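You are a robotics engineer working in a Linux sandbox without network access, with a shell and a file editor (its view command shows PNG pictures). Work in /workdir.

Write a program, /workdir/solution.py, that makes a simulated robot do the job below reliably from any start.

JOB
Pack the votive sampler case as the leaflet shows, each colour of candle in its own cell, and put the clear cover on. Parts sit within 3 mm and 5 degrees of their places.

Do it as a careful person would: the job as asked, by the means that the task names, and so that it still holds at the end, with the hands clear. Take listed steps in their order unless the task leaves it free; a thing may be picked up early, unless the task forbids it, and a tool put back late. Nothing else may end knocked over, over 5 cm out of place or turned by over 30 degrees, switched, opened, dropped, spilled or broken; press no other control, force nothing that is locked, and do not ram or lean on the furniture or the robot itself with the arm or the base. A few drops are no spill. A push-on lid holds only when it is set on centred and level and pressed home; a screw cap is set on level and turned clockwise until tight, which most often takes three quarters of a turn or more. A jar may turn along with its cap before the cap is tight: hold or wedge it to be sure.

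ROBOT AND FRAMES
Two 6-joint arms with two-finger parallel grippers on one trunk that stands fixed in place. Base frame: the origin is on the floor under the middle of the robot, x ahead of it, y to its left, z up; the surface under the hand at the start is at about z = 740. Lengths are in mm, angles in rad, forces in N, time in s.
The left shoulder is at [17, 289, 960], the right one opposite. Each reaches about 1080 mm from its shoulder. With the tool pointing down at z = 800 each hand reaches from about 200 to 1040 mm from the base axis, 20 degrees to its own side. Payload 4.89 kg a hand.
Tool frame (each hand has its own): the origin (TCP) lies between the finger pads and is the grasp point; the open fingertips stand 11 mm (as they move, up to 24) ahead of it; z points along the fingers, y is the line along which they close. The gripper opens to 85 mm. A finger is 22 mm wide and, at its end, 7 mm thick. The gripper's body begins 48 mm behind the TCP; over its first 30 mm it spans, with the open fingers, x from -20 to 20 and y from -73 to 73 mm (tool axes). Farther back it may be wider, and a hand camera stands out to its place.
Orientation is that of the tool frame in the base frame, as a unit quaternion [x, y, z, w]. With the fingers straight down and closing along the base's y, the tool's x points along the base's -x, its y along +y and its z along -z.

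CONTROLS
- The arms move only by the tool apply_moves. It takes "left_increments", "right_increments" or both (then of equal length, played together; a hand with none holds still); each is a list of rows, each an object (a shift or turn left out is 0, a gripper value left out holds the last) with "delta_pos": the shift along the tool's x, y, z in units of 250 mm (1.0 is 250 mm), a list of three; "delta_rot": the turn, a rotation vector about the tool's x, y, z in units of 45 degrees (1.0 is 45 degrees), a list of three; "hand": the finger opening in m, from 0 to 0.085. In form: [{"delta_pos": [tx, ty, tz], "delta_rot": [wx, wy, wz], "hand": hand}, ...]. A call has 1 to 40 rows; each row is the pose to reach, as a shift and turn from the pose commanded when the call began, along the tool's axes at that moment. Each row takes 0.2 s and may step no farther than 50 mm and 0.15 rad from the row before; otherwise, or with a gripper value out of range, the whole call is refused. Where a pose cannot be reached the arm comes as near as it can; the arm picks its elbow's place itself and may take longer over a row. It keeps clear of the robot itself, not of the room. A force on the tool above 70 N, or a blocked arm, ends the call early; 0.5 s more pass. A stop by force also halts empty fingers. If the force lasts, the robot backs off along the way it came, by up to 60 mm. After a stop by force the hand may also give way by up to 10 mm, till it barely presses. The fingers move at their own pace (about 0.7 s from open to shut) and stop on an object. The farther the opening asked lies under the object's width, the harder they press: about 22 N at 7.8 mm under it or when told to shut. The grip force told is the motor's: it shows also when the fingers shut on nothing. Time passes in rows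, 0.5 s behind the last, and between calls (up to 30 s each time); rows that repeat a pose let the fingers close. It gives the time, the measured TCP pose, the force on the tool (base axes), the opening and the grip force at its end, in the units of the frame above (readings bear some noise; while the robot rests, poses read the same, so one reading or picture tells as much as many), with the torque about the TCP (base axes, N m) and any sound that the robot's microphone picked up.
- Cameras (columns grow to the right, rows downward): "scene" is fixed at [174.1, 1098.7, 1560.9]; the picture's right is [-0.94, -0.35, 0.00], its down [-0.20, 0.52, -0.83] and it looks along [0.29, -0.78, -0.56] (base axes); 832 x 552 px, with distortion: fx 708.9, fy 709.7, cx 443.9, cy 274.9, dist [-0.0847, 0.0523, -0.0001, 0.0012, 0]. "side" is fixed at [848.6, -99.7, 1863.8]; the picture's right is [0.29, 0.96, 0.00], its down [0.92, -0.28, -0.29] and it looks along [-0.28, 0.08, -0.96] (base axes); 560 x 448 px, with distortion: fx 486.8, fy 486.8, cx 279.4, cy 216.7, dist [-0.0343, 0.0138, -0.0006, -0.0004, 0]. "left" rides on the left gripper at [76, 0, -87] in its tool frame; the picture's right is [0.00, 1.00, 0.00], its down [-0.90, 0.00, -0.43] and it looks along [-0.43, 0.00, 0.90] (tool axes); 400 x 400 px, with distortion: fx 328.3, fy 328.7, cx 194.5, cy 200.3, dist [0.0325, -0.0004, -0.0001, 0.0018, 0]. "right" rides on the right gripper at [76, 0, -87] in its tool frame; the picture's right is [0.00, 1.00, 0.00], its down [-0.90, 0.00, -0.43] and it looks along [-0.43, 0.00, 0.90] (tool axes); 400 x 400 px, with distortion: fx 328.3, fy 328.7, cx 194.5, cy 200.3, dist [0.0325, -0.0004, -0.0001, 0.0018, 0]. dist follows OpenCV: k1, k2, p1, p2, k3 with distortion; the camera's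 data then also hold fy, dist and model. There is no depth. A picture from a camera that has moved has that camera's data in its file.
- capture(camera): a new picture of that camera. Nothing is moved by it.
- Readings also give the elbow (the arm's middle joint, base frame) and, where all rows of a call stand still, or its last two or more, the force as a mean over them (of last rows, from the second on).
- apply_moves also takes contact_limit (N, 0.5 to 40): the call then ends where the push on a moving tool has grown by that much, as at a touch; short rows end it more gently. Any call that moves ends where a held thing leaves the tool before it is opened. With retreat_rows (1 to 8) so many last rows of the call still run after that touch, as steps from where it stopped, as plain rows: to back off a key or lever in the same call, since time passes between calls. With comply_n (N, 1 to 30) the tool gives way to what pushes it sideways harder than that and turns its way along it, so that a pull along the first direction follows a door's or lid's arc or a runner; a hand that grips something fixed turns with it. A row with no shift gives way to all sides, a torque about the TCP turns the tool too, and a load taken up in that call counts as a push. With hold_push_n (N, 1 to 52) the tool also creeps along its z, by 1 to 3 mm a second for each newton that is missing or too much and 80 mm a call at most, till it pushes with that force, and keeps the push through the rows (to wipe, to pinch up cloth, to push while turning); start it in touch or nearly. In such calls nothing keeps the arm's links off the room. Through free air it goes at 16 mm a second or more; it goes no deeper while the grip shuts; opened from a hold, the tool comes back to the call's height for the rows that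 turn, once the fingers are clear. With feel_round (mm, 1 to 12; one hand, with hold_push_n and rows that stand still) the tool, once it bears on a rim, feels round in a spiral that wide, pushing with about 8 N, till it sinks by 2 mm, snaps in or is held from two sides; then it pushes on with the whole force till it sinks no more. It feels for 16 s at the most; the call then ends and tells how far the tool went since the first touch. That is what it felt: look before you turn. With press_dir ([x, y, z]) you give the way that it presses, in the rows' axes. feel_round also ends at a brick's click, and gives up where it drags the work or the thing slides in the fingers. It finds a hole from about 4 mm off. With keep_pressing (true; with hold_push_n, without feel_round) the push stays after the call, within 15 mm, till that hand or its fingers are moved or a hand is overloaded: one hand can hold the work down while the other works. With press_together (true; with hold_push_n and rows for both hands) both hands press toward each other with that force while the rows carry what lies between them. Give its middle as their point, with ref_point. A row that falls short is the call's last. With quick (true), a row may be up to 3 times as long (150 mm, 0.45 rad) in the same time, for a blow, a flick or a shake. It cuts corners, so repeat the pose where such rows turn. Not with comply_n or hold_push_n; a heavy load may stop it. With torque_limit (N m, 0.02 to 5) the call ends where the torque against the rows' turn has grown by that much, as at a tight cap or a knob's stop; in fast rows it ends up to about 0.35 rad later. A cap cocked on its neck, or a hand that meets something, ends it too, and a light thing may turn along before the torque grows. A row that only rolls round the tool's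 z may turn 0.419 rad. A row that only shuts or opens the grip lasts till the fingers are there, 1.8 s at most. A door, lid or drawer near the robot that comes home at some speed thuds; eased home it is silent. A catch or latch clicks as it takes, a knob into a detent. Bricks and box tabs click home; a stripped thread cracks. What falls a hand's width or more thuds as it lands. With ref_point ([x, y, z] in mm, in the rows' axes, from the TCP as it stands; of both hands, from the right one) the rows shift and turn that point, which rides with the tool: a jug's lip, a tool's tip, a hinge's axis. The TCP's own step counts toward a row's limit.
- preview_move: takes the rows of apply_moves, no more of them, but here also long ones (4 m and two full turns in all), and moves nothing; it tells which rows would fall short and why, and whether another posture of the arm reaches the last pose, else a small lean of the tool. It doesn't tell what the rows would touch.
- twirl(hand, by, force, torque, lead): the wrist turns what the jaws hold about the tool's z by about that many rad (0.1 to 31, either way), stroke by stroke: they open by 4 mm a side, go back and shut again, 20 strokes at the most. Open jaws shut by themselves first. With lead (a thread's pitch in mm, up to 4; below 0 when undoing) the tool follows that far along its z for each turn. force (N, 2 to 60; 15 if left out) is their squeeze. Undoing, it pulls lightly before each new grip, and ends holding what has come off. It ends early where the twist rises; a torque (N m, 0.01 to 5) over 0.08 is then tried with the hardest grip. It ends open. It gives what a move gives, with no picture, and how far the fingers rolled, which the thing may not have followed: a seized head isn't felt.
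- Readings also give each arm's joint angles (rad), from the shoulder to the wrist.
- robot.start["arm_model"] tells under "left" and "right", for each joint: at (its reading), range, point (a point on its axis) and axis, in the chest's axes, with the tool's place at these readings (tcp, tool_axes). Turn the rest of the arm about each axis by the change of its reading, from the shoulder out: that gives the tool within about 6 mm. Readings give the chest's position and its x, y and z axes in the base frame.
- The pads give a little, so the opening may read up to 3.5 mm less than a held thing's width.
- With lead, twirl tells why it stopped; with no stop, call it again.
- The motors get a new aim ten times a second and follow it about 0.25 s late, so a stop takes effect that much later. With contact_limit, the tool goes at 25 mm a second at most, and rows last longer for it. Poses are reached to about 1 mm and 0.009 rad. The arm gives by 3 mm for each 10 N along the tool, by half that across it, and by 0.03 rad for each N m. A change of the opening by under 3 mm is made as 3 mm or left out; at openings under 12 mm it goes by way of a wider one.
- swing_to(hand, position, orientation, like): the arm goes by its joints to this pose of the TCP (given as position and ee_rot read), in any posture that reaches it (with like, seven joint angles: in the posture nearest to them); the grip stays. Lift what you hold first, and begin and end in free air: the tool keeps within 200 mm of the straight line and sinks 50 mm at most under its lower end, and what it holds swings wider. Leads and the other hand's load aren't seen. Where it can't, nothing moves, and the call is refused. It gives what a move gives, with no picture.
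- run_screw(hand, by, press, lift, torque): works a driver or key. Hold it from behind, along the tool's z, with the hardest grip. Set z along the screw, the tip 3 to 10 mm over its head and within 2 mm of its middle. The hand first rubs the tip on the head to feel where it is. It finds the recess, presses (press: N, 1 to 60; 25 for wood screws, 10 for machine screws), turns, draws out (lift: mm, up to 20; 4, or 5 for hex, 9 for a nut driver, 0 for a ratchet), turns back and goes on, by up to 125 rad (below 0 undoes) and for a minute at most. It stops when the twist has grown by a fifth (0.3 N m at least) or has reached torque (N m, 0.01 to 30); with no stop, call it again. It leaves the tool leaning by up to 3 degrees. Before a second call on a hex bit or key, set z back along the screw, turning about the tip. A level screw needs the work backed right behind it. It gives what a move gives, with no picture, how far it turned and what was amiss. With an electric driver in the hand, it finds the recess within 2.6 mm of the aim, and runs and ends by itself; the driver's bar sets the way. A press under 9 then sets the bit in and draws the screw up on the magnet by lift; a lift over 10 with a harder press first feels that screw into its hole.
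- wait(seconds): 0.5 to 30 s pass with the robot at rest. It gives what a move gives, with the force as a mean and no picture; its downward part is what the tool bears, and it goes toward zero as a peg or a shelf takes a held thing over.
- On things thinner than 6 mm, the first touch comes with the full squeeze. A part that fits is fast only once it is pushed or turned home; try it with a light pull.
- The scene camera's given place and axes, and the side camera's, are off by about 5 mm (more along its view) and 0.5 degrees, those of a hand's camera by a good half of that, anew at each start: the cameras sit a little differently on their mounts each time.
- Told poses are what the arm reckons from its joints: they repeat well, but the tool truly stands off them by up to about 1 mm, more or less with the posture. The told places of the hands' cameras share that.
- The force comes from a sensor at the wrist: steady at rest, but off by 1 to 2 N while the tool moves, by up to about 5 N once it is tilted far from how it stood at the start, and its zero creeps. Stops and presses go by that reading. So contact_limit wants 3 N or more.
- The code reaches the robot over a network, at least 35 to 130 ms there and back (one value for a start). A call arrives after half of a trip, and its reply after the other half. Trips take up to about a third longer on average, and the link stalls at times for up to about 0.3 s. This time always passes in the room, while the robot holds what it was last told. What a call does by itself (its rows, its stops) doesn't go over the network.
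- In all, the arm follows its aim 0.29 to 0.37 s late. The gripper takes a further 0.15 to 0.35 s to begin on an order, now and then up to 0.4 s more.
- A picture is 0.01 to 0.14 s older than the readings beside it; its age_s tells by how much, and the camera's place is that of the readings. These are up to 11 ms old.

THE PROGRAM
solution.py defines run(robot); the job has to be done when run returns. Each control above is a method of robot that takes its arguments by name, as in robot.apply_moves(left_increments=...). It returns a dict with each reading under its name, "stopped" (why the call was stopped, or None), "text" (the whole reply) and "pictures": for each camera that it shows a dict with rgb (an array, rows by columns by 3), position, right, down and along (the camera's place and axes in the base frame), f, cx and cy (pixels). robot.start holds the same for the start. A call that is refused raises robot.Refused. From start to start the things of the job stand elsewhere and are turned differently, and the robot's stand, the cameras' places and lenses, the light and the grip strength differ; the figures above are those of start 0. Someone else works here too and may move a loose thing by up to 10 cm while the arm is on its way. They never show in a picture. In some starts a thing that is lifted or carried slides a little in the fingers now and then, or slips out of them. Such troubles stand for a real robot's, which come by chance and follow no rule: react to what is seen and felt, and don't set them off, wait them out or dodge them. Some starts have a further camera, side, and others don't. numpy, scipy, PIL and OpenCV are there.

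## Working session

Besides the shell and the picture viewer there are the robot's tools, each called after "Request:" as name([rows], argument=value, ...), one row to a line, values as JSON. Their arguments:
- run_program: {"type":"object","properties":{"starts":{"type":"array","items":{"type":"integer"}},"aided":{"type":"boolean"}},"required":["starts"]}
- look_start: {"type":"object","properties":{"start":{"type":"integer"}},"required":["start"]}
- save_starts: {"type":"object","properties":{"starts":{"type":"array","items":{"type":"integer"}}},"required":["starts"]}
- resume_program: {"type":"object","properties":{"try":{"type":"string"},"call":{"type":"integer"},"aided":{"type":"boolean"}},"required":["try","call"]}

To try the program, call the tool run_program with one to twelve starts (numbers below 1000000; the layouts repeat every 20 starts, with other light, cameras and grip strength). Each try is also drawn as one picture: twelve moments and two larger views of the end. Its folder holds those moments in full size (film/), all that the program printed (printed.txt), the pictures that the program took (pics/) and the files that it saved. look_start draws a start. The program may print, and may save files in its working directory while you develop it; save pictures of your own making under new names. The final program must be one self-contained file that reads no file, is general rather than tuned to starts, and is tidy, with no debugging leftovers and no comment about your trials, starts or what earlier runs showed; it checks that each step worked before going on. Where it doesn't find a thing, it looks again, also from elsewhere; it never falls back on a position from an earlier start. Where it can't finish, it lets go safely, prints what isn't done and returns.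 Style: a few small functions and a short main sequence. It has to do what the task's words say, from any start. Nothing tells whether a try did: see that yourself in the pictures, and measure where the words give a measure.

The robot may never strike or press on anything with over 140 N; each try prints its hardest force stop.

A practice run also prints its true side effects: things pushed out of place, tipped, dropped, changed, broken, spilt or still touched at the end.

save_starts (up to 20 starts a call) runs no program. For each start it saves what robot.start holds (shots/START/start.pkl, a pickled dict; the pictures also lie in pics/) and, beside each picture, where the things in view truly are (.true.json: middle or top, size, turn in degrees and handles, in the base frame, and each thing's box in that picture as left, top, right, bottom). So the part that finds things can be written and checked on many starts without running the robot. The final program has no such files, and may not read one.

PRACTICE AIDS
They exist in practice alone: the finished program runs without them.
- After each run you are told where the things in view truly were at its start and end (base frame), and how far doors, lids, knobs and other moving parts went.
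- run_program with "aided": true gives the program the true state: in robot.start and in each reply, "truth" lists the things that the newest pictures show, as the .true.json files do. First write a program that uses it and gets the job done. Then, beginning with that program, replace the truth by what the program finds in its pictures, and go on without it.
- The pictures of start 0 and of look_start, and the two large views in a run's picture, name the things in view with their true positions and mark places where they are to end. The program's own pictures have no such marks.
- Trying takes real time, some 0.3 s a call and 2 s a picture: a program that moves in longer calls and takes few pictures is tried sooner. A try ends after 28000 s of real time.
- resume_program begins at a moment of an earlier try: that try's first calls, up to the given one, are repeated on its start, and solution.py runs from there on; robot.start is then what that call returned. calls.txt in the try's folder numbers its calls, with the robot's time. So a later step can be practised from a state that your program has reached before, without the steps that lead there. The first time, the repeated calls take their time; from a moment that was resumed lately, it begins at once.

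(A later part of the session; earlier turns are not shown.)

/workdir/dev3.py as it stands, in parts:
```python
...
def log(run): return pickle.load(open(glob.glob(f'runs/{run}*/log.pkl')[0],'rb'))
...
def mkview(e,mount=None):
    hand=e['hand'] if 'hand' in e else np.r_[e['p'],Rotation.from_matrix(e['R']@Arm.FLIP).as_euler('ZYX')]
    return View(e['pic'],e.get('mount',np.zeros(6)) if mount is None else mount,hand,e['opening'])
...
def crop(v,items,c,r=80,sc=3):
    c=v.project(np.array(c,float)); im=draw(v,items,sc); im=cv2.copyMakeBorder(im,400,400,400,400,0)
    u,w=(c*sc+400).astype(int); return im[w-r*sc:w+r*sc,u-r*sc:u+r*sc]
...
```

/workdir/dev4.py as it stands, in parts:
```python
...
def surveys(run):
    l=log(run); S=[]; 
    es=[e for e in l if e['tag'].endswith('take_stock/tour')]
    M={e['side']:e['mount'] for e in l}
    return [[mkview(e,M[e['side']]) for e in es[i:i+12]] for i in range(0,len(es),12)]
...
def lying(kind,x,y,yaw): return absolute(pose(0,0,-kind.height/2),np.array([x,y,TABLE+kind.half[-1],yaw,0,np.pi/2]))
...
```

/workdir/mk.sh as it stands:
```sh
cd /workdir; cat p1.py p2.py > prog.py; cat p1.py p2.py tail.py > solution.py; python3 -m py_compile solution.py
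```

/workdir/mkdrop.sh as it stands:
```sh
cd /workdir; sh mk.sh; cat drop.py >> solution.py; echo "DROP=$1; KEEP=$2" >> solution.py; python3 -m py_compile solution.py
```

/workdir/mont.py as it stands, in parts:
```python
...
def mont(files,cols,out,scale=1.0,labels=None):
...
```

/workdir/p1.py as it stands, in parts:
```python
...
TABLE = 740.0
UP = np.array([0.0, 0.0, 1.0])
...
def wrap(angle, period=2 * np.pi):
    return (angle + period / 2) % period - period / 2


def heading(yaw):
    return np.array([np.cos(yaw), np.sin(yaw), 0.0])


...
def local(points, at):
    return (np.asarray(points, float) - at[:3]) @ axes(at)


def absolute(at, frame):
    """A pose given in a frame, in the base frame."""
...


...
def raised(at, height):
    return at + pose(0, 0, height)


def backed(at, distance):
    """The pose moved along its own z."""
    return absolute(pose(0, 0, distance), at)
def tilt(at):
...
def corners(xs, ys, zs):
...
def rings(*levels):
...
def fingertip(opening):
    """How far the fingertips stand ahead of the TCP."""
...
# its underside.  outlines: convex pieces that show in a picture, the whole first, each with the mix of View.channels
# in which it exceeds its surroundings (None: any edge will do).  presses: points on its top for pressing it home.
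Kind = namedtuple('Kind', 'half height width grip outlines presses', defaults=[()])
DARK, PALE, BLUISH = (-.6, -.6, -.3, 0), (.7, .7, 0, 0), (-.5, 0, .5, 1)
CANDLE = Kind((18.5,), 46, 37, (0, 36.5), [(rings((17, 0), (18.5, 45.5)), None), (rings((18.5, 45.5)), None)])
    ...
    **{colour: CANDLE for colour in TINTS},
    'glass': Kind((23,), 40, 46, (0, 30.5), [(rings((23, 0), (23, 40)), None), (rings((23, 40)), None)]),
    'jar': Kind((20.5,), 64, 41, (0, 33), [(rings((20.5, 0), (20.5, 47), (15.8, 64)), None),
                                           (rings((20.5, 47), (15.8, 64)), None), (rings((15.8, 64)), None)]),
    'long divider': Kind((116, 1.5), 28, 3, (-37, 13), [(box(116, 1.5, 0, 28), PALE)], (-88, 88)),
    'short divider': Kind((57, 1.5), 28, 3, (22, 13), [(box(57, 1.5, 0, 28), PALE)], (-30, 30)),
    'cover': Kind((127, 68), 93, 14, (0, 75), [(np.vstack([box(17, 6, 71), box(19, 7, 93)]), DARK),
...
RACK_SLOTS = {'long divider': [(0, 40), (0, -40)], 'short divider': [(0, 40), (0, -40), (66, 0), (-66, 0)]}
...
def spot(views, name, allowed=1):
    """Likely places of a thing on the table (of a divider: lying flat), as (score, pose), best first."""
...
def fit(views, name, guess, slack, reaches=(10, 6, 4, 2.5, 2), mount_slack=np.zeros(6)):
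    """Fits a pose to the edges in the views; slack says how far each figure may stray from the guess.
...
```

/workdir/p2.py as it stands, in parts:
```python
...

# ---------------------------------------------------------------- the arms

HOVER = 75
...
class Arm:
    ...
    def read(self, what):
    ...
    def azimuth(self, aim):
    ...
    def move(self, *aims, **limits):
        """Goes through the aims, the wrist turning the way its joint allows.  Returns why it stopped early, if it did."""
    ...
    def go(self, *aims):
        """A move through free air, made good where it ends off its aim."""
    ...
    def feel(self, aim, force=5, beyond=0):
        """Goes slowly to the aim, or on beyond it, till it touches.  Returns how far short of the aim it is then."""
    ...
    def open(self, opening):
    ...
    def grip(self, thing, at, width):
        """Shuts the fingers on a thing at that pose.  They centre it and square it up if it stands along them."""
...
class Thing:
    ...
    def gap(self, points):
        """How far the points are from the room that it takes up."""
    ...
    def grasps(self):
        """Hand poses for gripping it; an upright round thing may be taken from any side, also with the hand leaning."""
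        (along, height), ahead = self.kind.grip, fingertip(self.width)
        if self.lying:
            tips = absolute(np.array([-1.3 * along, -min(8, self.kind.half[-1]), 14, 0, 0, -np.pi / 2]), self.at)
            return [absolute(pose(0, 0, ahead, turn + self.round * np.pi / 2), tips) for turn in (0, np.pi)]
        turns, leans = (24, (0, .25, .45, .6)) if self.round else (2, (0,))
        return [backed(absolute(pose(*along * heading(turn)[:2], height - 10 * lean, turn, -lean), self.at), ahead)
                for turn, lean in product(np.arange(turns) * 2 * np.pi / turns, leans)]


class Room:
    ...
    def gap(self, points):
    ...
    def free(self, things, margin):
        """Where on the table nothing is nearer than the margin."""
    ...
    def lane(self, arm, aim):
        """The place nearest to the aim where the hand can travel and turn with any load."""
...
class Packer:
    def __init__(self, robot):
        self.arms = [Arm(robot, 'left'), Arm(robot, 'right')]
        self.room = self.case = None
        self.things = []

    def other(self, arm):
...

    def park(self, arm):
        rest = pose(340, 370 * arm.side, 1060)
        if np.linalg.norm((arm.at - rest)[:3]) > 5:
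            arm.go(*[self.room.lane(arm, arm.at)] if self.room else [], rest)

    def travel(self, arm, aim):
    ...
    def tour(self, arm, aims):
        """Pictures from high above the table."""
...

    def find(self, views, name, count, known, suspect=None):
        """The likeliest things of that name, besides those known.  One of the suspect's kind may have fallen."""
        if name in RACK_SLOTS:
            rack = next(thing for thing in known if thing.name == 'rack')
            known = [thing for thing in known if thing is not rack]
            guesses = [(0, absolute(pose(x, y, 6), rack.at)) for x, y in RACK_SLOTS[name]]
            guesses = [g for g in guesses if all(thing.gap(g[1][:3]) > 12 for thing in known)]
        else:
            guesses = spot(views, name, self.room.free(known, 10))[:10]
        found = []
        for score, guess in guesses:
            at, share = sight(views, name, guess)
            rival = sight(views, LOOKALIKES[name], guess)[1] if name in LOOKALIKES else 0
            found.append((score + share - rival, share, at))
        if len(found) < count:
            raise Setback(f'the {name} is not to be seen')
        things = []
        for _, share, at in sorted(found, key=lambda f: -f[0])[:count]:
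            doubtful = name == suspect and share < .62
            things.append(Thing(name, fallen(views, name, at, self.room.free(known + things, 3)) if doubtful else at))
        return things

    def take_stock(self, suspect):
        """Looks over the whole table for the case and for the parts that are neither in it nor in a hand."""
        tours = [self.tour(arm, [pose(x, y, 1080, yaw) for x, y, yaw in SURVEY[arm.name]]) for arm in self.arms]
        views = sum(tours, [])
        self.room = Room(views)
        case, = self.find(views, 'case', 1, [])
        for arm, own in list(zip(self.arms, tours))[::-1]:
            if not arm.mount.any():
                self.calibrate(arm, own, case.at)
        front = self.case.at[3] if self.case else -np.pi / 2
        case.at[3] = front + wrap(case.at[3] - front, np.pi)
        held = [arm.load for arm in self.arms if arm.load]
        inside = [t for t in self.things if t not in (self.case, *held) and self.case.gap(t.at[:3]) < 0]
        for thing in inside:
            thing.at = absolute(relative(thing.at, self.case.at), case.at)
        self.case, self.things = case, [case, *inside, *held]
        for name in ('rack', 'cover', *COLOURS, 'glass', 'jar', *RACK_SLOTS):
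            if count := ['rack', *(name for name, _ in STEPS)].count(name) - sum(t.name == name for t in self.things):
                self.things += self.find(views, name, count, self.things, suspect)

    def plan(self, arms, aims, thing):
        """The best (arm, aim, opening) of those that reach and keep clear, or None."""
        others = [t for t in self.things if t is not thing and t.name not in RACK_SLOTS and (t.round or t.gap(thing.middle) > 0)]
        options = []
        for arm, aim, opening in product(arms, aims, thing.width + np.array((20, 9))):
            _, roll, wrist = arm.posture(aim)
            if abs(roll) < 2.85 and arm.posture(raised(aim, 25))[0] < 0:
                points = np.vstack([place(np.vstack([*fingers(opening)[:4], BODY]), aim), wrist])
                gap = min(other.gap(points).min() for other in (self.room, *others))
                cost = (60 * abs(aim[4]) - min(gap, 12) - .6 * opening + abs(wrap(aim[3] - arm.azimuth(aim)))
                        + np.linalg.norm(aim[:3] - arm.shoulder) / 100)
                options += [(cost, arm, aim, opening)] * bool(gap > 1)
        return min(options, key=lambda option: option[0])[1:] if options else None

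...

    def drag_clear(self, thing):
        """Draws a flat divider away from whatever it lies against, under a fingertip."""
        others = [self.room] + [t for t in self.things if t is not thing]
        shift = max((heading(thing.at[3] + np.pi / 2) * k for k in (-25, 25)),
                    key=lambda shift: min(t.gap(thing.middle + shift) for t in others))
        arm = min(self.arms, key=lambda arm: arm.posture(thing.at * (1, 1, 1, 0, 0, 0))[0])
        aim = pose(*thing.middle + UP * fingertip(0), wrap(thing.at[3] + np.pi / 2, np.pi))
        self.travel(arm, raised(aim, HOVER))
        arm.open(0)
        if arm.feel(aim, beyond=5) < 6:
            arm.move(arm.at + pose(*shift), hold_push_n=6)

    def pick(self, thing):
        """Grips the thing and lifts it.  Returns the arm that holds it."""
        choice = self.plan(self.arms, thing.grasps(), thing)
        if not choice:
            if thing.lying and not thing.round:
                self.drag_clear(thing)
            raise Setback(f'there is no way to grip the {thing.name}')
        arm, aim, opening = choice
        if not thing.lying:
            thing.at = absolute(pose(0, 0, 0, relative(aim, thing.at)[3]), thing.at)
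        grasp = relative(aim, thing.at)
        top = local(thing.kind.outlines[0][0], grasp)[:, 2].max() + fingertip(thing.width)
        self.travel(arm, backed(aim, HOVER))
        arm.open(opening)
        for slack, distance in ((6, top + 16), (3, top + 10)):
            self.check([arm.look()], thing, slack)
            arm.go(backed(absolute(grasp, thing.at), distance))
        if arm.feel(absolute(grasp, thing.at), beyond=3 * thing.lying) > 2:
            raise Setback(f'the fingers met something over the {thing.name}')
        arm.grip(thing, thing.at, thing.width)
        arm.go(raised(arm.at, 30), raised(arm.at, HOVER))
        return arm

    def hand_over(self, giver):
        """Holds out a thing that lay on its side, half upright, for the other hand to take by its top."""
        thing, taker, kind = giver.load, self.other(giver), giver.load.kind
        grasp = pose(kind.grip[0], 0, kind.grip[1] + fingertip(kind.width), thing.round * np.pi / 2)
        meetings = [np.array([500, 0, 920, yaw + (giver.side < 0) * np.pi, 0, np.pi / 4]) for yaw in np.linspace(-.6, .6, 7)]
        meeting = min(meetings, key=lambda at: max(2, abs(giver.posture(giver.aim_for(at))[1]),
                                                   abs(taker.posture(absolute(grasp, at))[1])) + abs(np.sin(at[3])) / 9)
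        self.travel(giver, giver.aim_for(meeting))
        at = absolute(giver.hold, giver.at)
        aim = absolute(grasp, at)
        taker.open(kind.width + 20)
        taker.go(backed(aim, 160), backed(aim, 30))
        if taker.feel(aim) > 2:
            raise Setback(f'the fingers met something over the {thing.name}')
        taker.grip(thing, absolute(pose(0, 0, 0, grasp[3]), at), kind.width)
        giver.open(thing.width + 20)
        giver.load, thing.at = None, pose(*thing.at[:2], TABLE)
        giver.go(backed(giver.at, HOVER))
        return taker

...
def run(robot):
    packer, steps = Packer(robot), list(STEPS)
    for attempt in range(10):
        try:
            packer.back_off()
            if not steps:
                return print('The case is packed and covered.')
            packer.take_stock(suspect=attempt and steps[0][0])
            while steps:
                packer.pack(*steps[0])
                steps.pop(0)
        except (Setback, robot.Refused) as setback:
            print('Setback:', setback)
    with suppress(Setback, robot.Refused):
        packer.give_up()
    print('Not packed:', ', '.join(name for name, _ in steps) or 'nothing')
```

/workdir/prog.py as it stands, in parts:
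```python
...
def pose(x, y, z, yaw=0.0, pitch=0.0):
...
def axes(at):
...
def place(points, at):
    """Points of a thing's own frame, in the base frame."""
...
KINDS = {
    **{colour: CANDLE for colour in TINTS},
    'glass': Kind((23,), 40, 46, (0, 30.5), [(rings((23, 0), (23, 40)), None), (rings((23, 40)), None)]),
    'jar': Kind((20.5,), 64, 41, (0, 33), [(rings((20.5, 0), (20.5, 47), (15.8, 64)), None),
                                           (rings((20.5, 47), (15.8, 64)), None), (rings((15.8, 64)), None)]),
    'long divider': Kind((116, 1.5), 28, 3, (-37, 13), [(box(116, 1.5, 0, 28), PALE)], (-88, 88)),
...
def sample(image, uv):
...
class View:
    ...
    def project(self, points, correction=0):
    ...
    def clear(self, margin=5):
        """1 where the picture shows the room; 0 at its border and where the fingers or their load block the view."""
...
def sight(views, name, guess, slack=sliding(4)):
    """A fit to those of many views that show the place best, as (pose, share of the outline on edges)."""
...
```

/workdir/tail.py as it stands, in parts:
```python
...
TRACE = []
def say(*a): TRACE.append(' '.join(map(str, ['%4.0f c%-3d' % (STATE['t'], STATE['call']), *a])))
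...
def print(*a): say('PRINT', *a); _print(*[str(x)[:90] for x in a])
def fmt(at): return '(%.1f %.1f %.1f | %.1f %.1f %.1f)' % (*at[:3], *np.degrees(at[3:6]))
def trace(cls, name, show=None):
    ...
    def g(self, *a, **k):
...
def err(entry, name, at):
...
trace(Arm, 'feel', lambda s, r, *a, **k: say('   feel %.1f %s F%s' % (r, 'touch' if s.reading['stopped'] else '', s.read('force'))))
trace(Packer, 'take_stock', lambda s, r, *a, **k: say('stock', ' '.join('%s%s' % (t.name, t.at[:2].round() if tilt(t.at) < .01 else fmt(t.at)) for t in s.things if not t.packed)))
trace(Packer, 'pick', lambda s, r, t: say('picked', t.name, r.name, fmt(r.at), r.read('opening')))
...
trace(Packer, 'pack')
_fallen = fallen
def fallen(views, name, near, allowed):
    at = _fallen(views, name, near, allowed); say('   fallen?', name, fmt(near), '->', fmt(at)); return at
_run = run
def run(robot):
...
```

View /workdir/v/a.png

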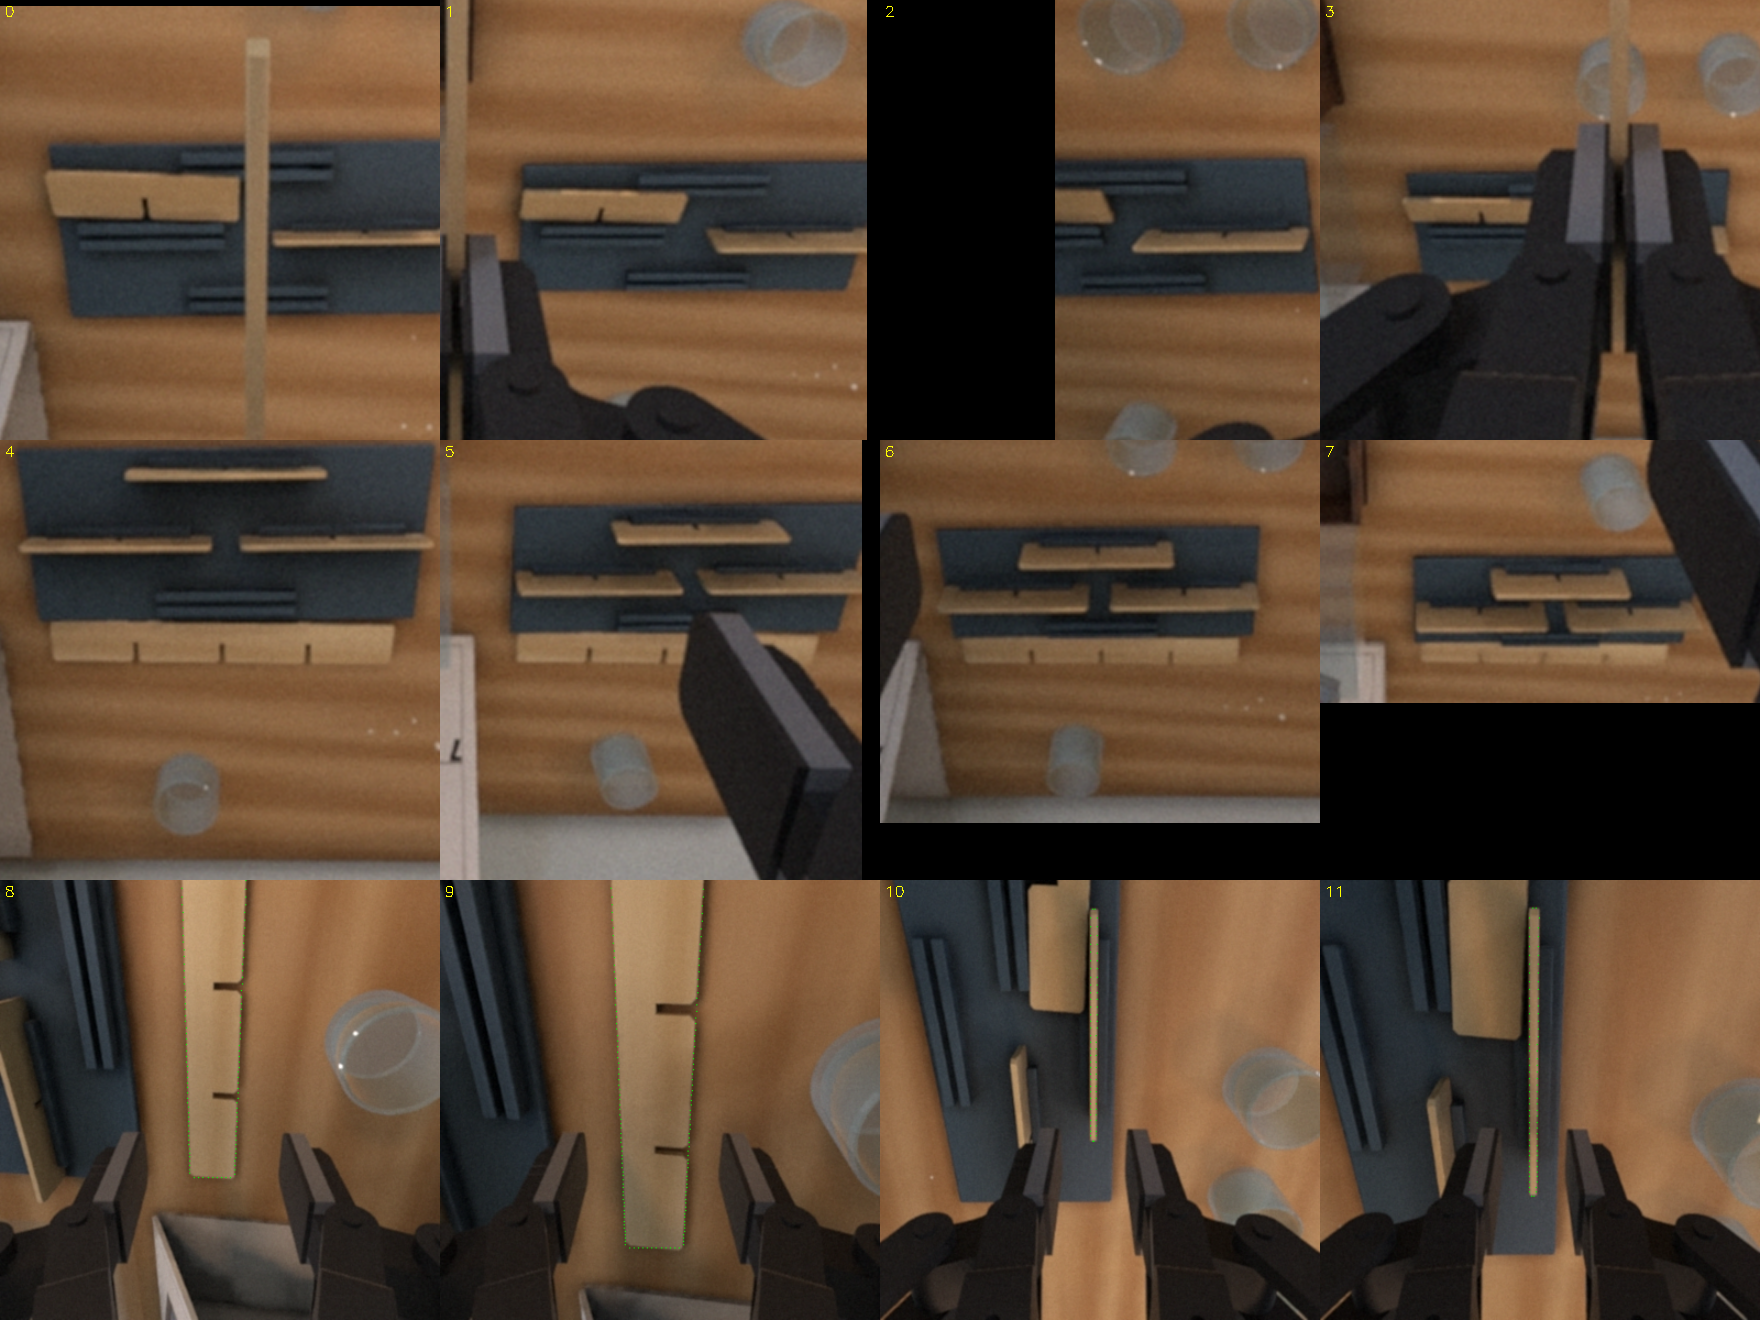

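```bash
cd /workdir && cat > t_x.py <<'EOF'
from dev4 import *
def sortv(vs,g): return sorted(vs,key=lambda view: np.linalg.norm(view.eye + (100, 0, 0) - g[:3]) - 500 * sample(view.clear(), view.project(g[None, :3]))[0])[:4]
vs=surveys('012_start47')[-1]
at=lying(KINDS['glass'],446,491,np.radians(-7)); at,q=sight(vs,'glass',at,(8,8,0,.2,0,0)); print(at,q, axes(at)[:,2])
for v in sortv(vs,at):
    for z in range(2,40,4):
        pts=place([(x,y,z) for x,y in ((-8,21),(0,23),(8,21))],at); pts2=place([(x,0,z) for x in (-20,20)],at)
        print(z,sample(v.channels,v.project(pts)).mean(0).round(),sample(v.channels,v.project(pts2)).mean(0).round(),end=' | ' if z%8==2 else '\n')
    print()
ims=[crop(v,[('glass',at)],at[:3],40,5) for v in sortv(vs,at)]
l=log('012_start47'); ims+=[crop(mkview(l[78]),[],at[:3],100,2)]
mont(ims,5,'v/a.png')
EOF
python3 t_x.py
```

```text
[448.16 510.97 763.    -0.11   0.     1.57] 0.4965034965034965 [-0.11 -0.99  0.  ]
2 [118. 103.  89.  23.] [124. 114. 104.  27.] | 6 [110. 109. 101.  29.] [123. 118. 112.  31.]
10 [111. 114. 108.  32.] [123. 119. 114.  32.] | 14 [113. 117. 113.  34.] [121. 118. 114.  33.]
18 [116. 120. 118.  35.] [121. 119. 114.  33.] | 22 [117. 122. 122.  37.] [121. 117. 111.  32.]
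26 [117. 123. 124.  38.] [120. 117. 111.  31.] | 30 [117. 124. 125.  38.] [120. 114. 105.  28.]
34 [114. 119. 121.  38.] [114. 106.  95.  26.] | 38 [110. 112. 111.  36.] [119. 105.  89.  21.]

2 [98. 71. 47.  0.] [132. 113.  95.  20.] | 6 [128. 109.  92.  20.] [148. 129. 109.  20.]
10 [111. 111. 103.  29.] [133. 115. 100.  22.] | 14 [119. 123. 118.  33.] [129. 115.  99.  22.]
18 [130. 134. 130.  34.] [130. 115. 101.  23.] | 22 [125. 134. 135.  38.] [125. 113. 101.  24.]
26 [123. 132. 134.  39.] [126. 111. 100.  25.] | 30 [119. 130. 133.  39.] [126. 114. 102.  24.]
34 [121. 130. 135.  40.] [123. 110.  98.  23.] | 38 [124. 131. 133.  38.] [124. 108.  93.  21.]

2 [0. 0. 0. 0.] [0. 0. 0. 0.] | 6 [0. 0. 0. 0.] [0. 0. 0. 0.]
10 [0. 0. 0. 0.] [0. 0. 0. 0.] | 14 [0. 0. 0. 0.] [0. 0. 0. 0.]
18 [0. 0. 0. 0.] [0. 0. 0. 0.] | 22 [0. 0. 0. 0.] [0. 0. 0. 0.]
26 [0. 0. 0. 0.] [0. 0. 0. 0.] | 30 [0. 0. 0. 0.] [0. 0. 0. 0.]
34 [0. 0. 0. 0.] [0. 0. 0. 0.] | 38 [0. 0. 0. 0.] [0. 0. 0. 0.]

2 [0. 0. 0. 0.] [0. 0. 0. 0.] | 6 [0. 0. 0. 0.] [0. 0. 0. 0.]
10 [0. 0. 0. 0.] [0. 0. 0. 0.] | 14 [0. 0. 0. 0.] [0. 0. 0. 0.]
18 [0. 0. 0. 0.] [0. 0. 0. 0.] | 22 [0. 0. 0. 0.] [0. 0. 0. 0.]
26 [0. 0. 0. 0.] [0. 0. 0. 0.] | 30 [0. 0. 0. 0.] [0. 0. 0. 0.]
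34 [0. 0. 0. 0.] [0. 0. 0. 0.] | 38 [0. 0. 0. 0.] [0. 0. 0. 0.]
Traceback (most recent call last):
  File "/workdir/t_x.py", line 12, in <module>
    mont(ims,5,'v/a.png')
    ~~~~^^^^^^^^^^^^^^^^^
  File "/workdir/mont.py", line 4, in mont
    ims=[cv2.resize(i,None,fx=scale,fy=scale,interpolation=cv2.INTER_AREA if scale<1 else cv2.INTER_CUBIC) for i in ims]
         ~~~~~~~~~~^^^^^^^^^^^^^^^^^^^^^^^^^^^^^^^^^^^^^^^^^^^^^^^^^^^^^^^^^^^^^^^^^^^^^^^^^^^^^^^^^^^^^^^
cv2.error: OpenCV(4.12.0) /io/opencv/modules/imgproc/src/resize.cpp:4208: error: (-215:Assertion failed) !ssize.empty() in function 'resize'
```

View /workdir/v/a.png

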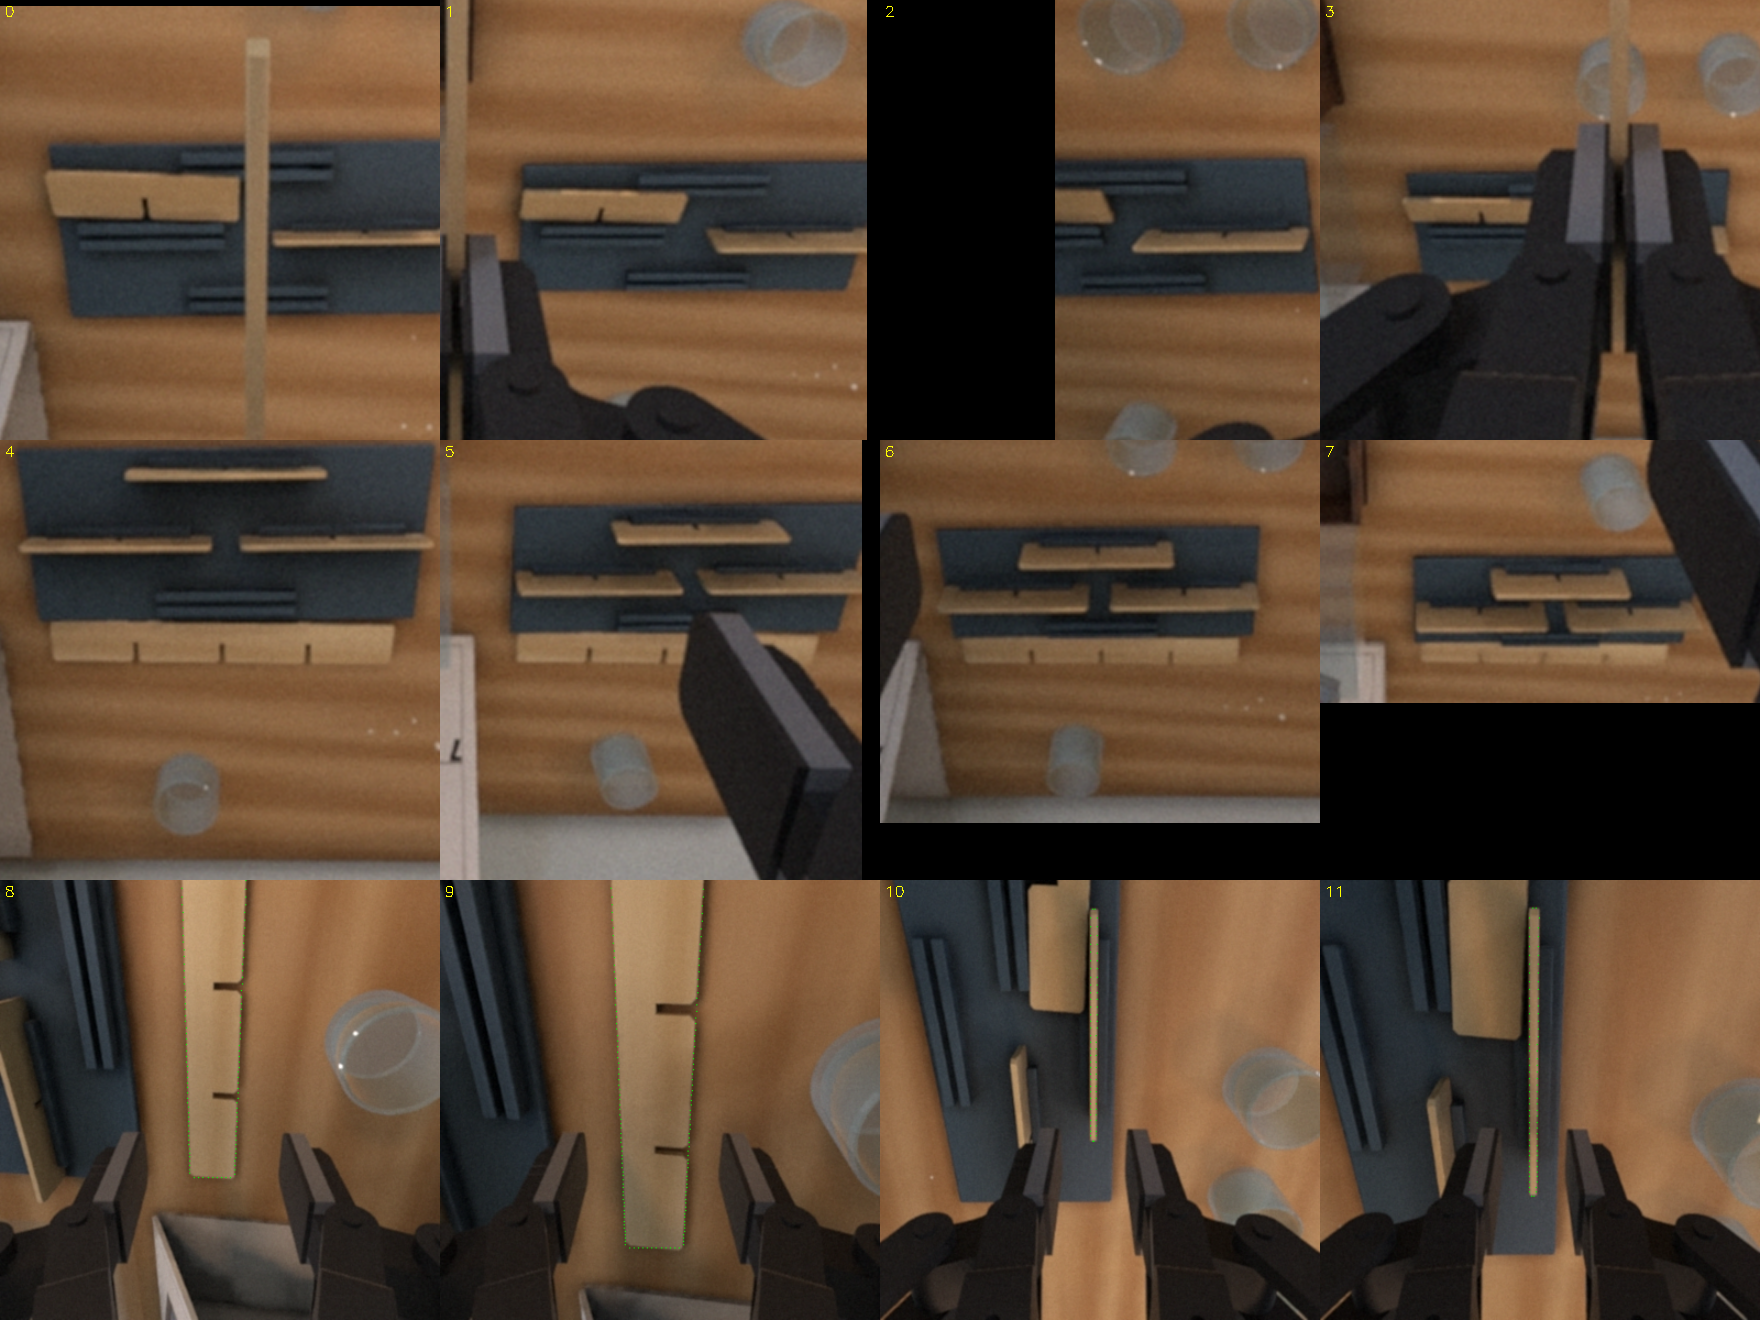

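```bash
cd /workdir && cat > t_x.py <<'EOF'
from dev4 import *
vs=surveys('012_start47')[-1]
at=lying(KINDS['glass'],446,491,np.radians(-7)); at,q=sight(vs,'glass',at,(8,8,0,.2,0,0)); print(at,q, axes(at)[:,2])
for v in vs: print(v.eye,v.project(at[None,:3]), sample(v.clear(), v.project(at[None,:3])))
f=fallen(vs,'glass',pose(446,491,740),1); print(f)
ims=[crop(v,[('glass',at),('glass',f)],at[:3],50,4) for v in vs[:2]]
l=log('012_start47'); ims+=[crop(mkview(l[78]),[],at[:3],100,2)]
mont(ims,5,'v/a.png')
EOF
python3 t_x.py
```

```text
[448.16 510.97 763.    -0.11   0.     1.57] 0.4965034965034965 [-0.11 -0.99  0.  ]
[ 303.3  470.2 1165.8] [[224.82 165.19]] [1.]
[ 573.9  480.7 1165.8] [[ 229.55 -111.65]] [0.]
[ 703.7  261.  1166. ] [[ 542.21 -358.23]] [0.]
[ 443.9  300.4 1166.1] [[388.64  43.65]] [1.]
[ 543.3   90.  1165.3] [[652.3 -86.3]] [0.]
[ 283.6  140.9 1165.7] [[483.56 179.33]] [0.]
[ 332.  -280.5 1166.4] [[ 1748.86 -1596.6 ]] [0.]
[ 591.8 -291.6 1167.2] [[ 2101.62 -2519.49]] [0.]
[ 704.1 -261.  1166.9] [[1241.59 -354.86]] [0.]
[ 444.4 -280.4 1166.6] [[942.66  36.74]] [0.]
[ 544.9  -91.2 1166.7] [[837.79 -82.24]] [0.]
[ 284.7 -140.  1166.5] [[714.51 180.7 ]] [0.]
[464.8  490.31 763.    -1.69   0.     1.57]Traceback (most recent call last):
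  File "/workdir/t_x.py", line 8, in <module>
    mont(ims,5,'v/a.png')
    ~~~~^^^^^^^^^^^^^^^^^
  File "/workdir/mont.py", line 4, in mont
    ims=[cv2.resize(i,None,fx=scale,fy=scale,interpolation=cv2.INTER_AREA if scale<1 else cv2.INTER_CUBIC) for i in ims]
         ~~~~~~~~~~^^^^^^^^^^^^^^^^^^^^^^^^^^^^^^^^^^^^^^^^^^^^^^^^^^^^^^^^^^^^^^^^^^^^^^^^^^^^^^^^^^^^^^^
cv2.error: OpenCV(4.12.0) /io/opencv/modules/imgproc/src/resize.cpp:4208: error: (-215:Assertion failed) !ssize.empty() in function 'resize'
```

View /workdir/v/a.png

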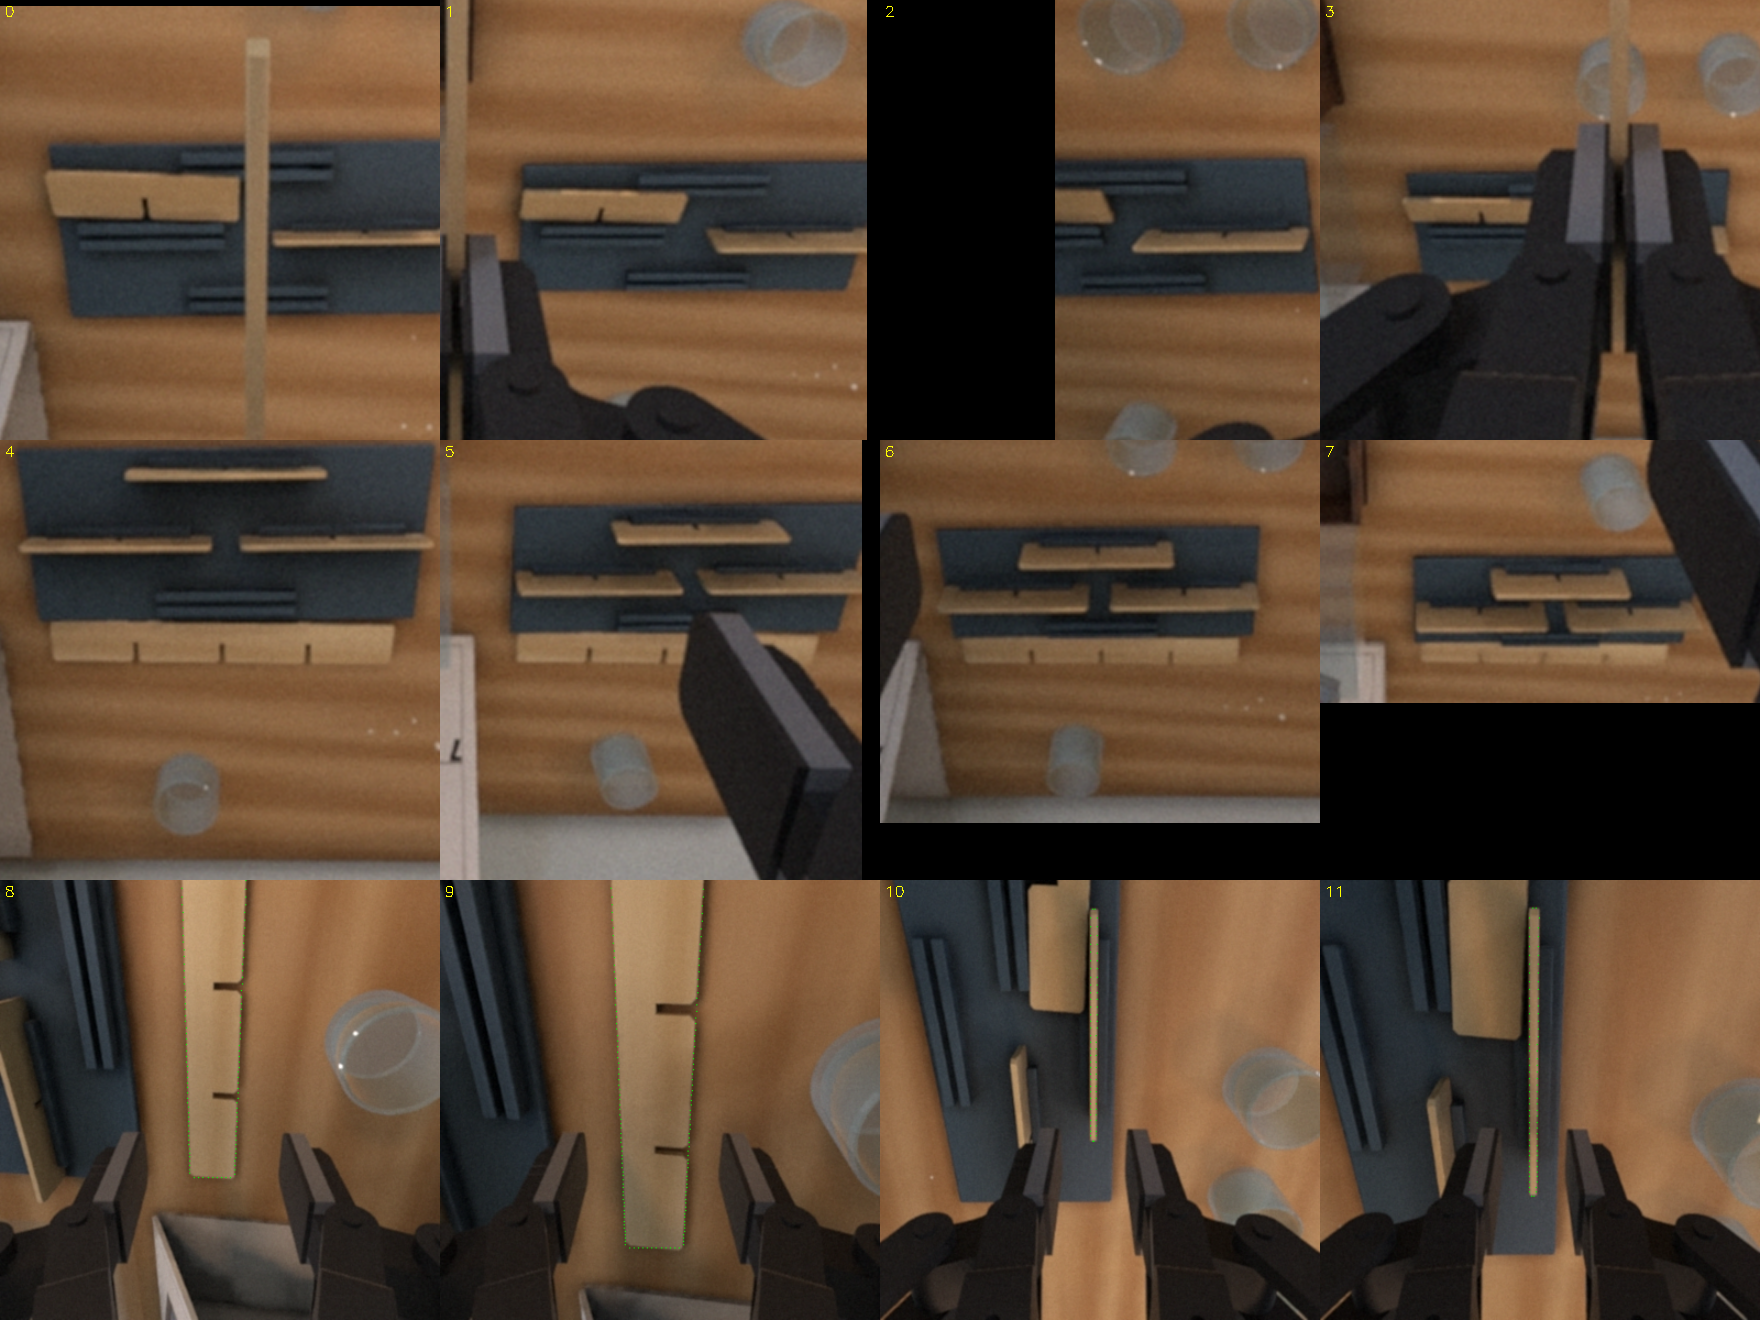

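```bash
cd /workdir && rm v/a.png && python3 - <<'EOF'
s=open('p2.py').read()
a=s.index('def fallen('); b=s.index('# ---------------------------------------------------------------- the arms')
s=s[:a]+'''def reversed_ends(views, kind, at):
    """Whether the thing's mark is at its other end."""
    def brightness(points):
        return sum(sample(view.rgb, view.project(place(points, at)))[:, 2].sum() for view in views)

    return len(kind.mark) and brightness(kind.mark) > brightness(kind.mark * (1, 1, -1) + kind.height * UP)


def resting(views, name, near):
    """How a thing rests there, upright or on its side and level or propped on something, as (pose, certainty)."""
    kind = KINDS[name]
    turns = np.arange(12) * np.pi / 6 if len(kind.half) == 1 else (0, np.pi) if name in RACK_SLOTS else ()
    guesses = [near] + [backed(near + (0, 0, kind.half[-1], turn, 0, np.pi / 2), -kind.height / 2) for turn in turns]
    found = []
    for guess, (slack, doubt) in product(guesses, (((8, 8, 0, .2, 0, 0), 0), ((12, 12, 10, .1, .2, .2), .15))):
        at, share, _ = fit(views, name, guess, slack, (20, 14, 8, 5, 3, 2))
        found.append((at, share - doubt - .3 * (tilt(at) > 1 and reversed_ends(views, kind, at))))
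    return max(found, key=lambda f: f[1])


'''+s[b:]
a=s.index('        if self.lying:\n            tips'); b=s.index('        turns, leans =')
s=s[:a]+'''        if self.lying:
            spots = [0] if self.round else [k * x for k in (-1, 1) for x in (1.3 * along, self.kind.half[0] - 8)]
            return [pose(*place((x, 0, 14), self.at)[:2], TABLE + self.round * (self.width / 2 - 8) + ahead,
                         self.at[3] + self.round * np.pi / 2 + turn) for x, turn in product(spots, (0, np.pi))]
'''+s[b:]
s=s.replace('''    def park(self, arm):''','''    def nearer(self, at):
        return min(self.arms, key=lambda arm: np.linalg.norm(at[:3] - arm.shoulder))

    def park(self, arm):''')
s=s.replace('''    def find(self, views''','''    def examine(self, name, places):
        """Looks closely at places where a thing may have fallen.  Returns its pose."""
        best = None, -1
        for near in places:
            arm = self.nearer(near)
            aims = [pose(*near[:2] - 30 * heading(yaw)[:2], 960, yaw) for yaw in arm.azimuth(near) + (-1.2, 0, 1.2)]
            best = max(best, resting(self.tour(arm, [self.room.lane(arm, aim) for aim in aims]), name, near), key=lambda f: f[1])
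            if best[1] > .65:
                break
        return best[0]

    def find(self, views''')
a=s.index('        things = []\n        for _, share, at'); b=s.index('    def take_stock')
s=s[:a]+'''        *sure, (_, share, last) = sorted(found, key=lambda f: -f[0])[:count]
        if name == suspect and share < .65:
            flat = spot(views, name, self.room.free(known, 3))[:3] if name in RACK_SLOTS else []
            last = self.examine(name, [last] + [at for _, at in flat])
        return [Thing(name, at) for at in (*(at for _, _, at in sure), last)]

'''+s[b:]
s=s.replace("self.things += self.find(views, name, count, self.things, suspect)","self.things += self.find(views, name, count, self.things, None if held else suspect)")
s=s.replace('''        others = [t for t in self.things if t is not thing and t.name not in RACK_SLOTS and (t.round or t.gap(thing.middle) > 0)]
        options = []''','''        others = [t for t in self.obstacles(thing) if thing.lying or t.round or t.gap(thing.middle) > 0]
        options = []''')
s=s.replace('''    def plan(self, arms''','''    def obstacles(self, thing):
        return [t for t in self.things if t is not thing and t.name not in RACK_SLOTS]

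    def plan(self, arms''')
a=s.index('    def drag_clear'); b=s.index('    def pick(')
s=s[:a]+'''    def drag_clear(self, thing):
        """Draws a flat divider under a fingertip: away from what it lies against, or off the rack along its rails."""
        def room(shift):
            return min(other.gap(thing.middle + 2 * shift) for other in (self.room, *self.obstacles(thing)))

        way = 40 * heading(thing.at[3]) if room(0) < 0 else 25 * heading(thing.at[3] + np.pi / 2)
        arm, aim = self.nearer(thing.at), pose(*thing.middle + UP * fingertip(0), wrap(thing.at[3] + np.pi / 2, np.pi))
        self.travel(arm, raised(aim, HOVER))
        arm.open(0)
        if arm.feel(aim, beyond=8) < 10:
            arm.move(*[arm.at] * 4, arm.at + pose(*max(way, -way, key=room)), hold_push_n=6)
        arm.go(raised(arm.at, HOVER))

'''+s[b:]
s=s.replace('''        grasp = pose(kind.grip[0], 0, kind.grip[1] + fingertip(kind.width), thing.round * np.pi / 2)
''','''        turn = np.pi / 2 if thing.round else np.pi * (local(np.zeros(3), giver.hold)[0] * kind.grip[0] > 0)
        grasp = pose(*kind.grip[0] * heading(turn)[:2], kind.grip[1] + fingertip(kind.width), turn)
''')
s=s.replace("absolute(pose(0, 0, 0, grasp[3]), at), kind.width)","absolute(pose(0, 0, 0, turn), at), kind.width)")
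s=s.replace("for attempt in range(10):","for attempt in range(16):")
s=s.replace('''        top = local(thing.kind.outlines[0][0], grasp)[:, 2].max() + fingertip(thing.width)''','''        top = local(thing.kind.outlines[0][0], grasp)[:, 2].max() + fingertip(thing.width)''')
open('p2.py','w').write(s)

s=open('p1.py').read()
s=s.replace('''presses: points on its top for pressing it home.
Kind = namedtuple('Kind', 'half height width grip outlines presses', defaults=[()])''','''presses: points on its top for pressing it home.
# mark: points that look darker than their match at the other end when it lies on its side.
Kind = namedtuple('Kind', 'half height width grip outlines presses mark', defaults=[(), ()])''')
s=s.replace("(rings((23, 40)), None)]),","(rings((23, 40)), None)],\n                  mark=corners((-8, 0, 8), (0,), (28, 32, 36))),")
s=s.replace("PALE)], (-88, 88)),","PALE)], (-88, 88),\n                         corners((-59, 0, 59), (1.5,), (18, 21, 24))),")
s=s.replace("PALE)], (-30, 30)),","PALE)], (-30, 30),\n                          corners((0,), (1.5,), (4, 7, 10))),")
open('p1.py','w').write(s)

s=open('tail.py').read()
a=s.index('_fallen = fallen'); b=s.index('_run = run')
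s=s[:a]+'''_resting = resting
def resting(views, name, near):
    at, q = _resting(views, name, near); e = views[-1].entry
    for v in views: v.entry['fits'].append(dict(name=name, guess=near.copy(), at=at.copy(), q=q, slack=None, ns=[v.entry['n'] for v in views], resting=True))
    say('   resting? #%d' % e['n'], name, fmt(near), '->', fmt(at), '%.2f' % q, err(e, name, at)); return at, q
trace(Packer, 'examine')
'''+s[b:]
s=s.replace("for t in s.things if not t.packed)))","for t in s.things if not t.packed and (len(TRACE) < 3 or t.name in ('case', k.get('suspect'))))))")
open('tail.py','w').write(s)
EOF
sh mkdrop.sh "['long divider','short divider','glass','red','jar']" "['long divider','short divider','glass','red','jar']"; sed -n '/def find/,/def take_stock/p' p2.py
```

```text
    def find(self, views, name, count, known, suspect=None):
        """The likeliest things of that name, besides those known.  One of the suspect's kind may have fallen."""
        if name in RACK_SLOTS:
            rack = next(thing for thing in known if thing.name == 'rack')
            known = [thing for thing in known if thing is not rack]
            guesses = [(0, absolute(pose(x, y, 6), rack.at)) for x, y in RACK_SLOTS[name]]
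            guesses = [g for g in guesses if all(thing.gap(g[1][:3]) > 12 for thing in known)]
        else:
            guesses = spot(views, name, self.room.free(known, 10))[:10]
        found = []
        for score, guess in guesses:
            at, share = sight(views, name, guess)
            rival = sight(views, LOOKALIKES[name], guess)[1] if name in LOOKALIKES else 0
            found.append((score + share - rival, share, at))
        if len(found) < count:
            raise Setback(f'the {name} is not to be seen')
        *sure, (_, share, last) = sorted(found, key=lambda f: -f[0])[:count]
        if name == suspect and share < .65:
            flat = spot(views, name, self.room.free(known, 3))[:3] if name in RACK_SLOTS else []
            last = self.examine(name, [last] + [at for _, at in flat])
        return [Thing(name, at) for at in (*(at for _, _, at in sure), last)]

    def take_stock(self, suspect):
```

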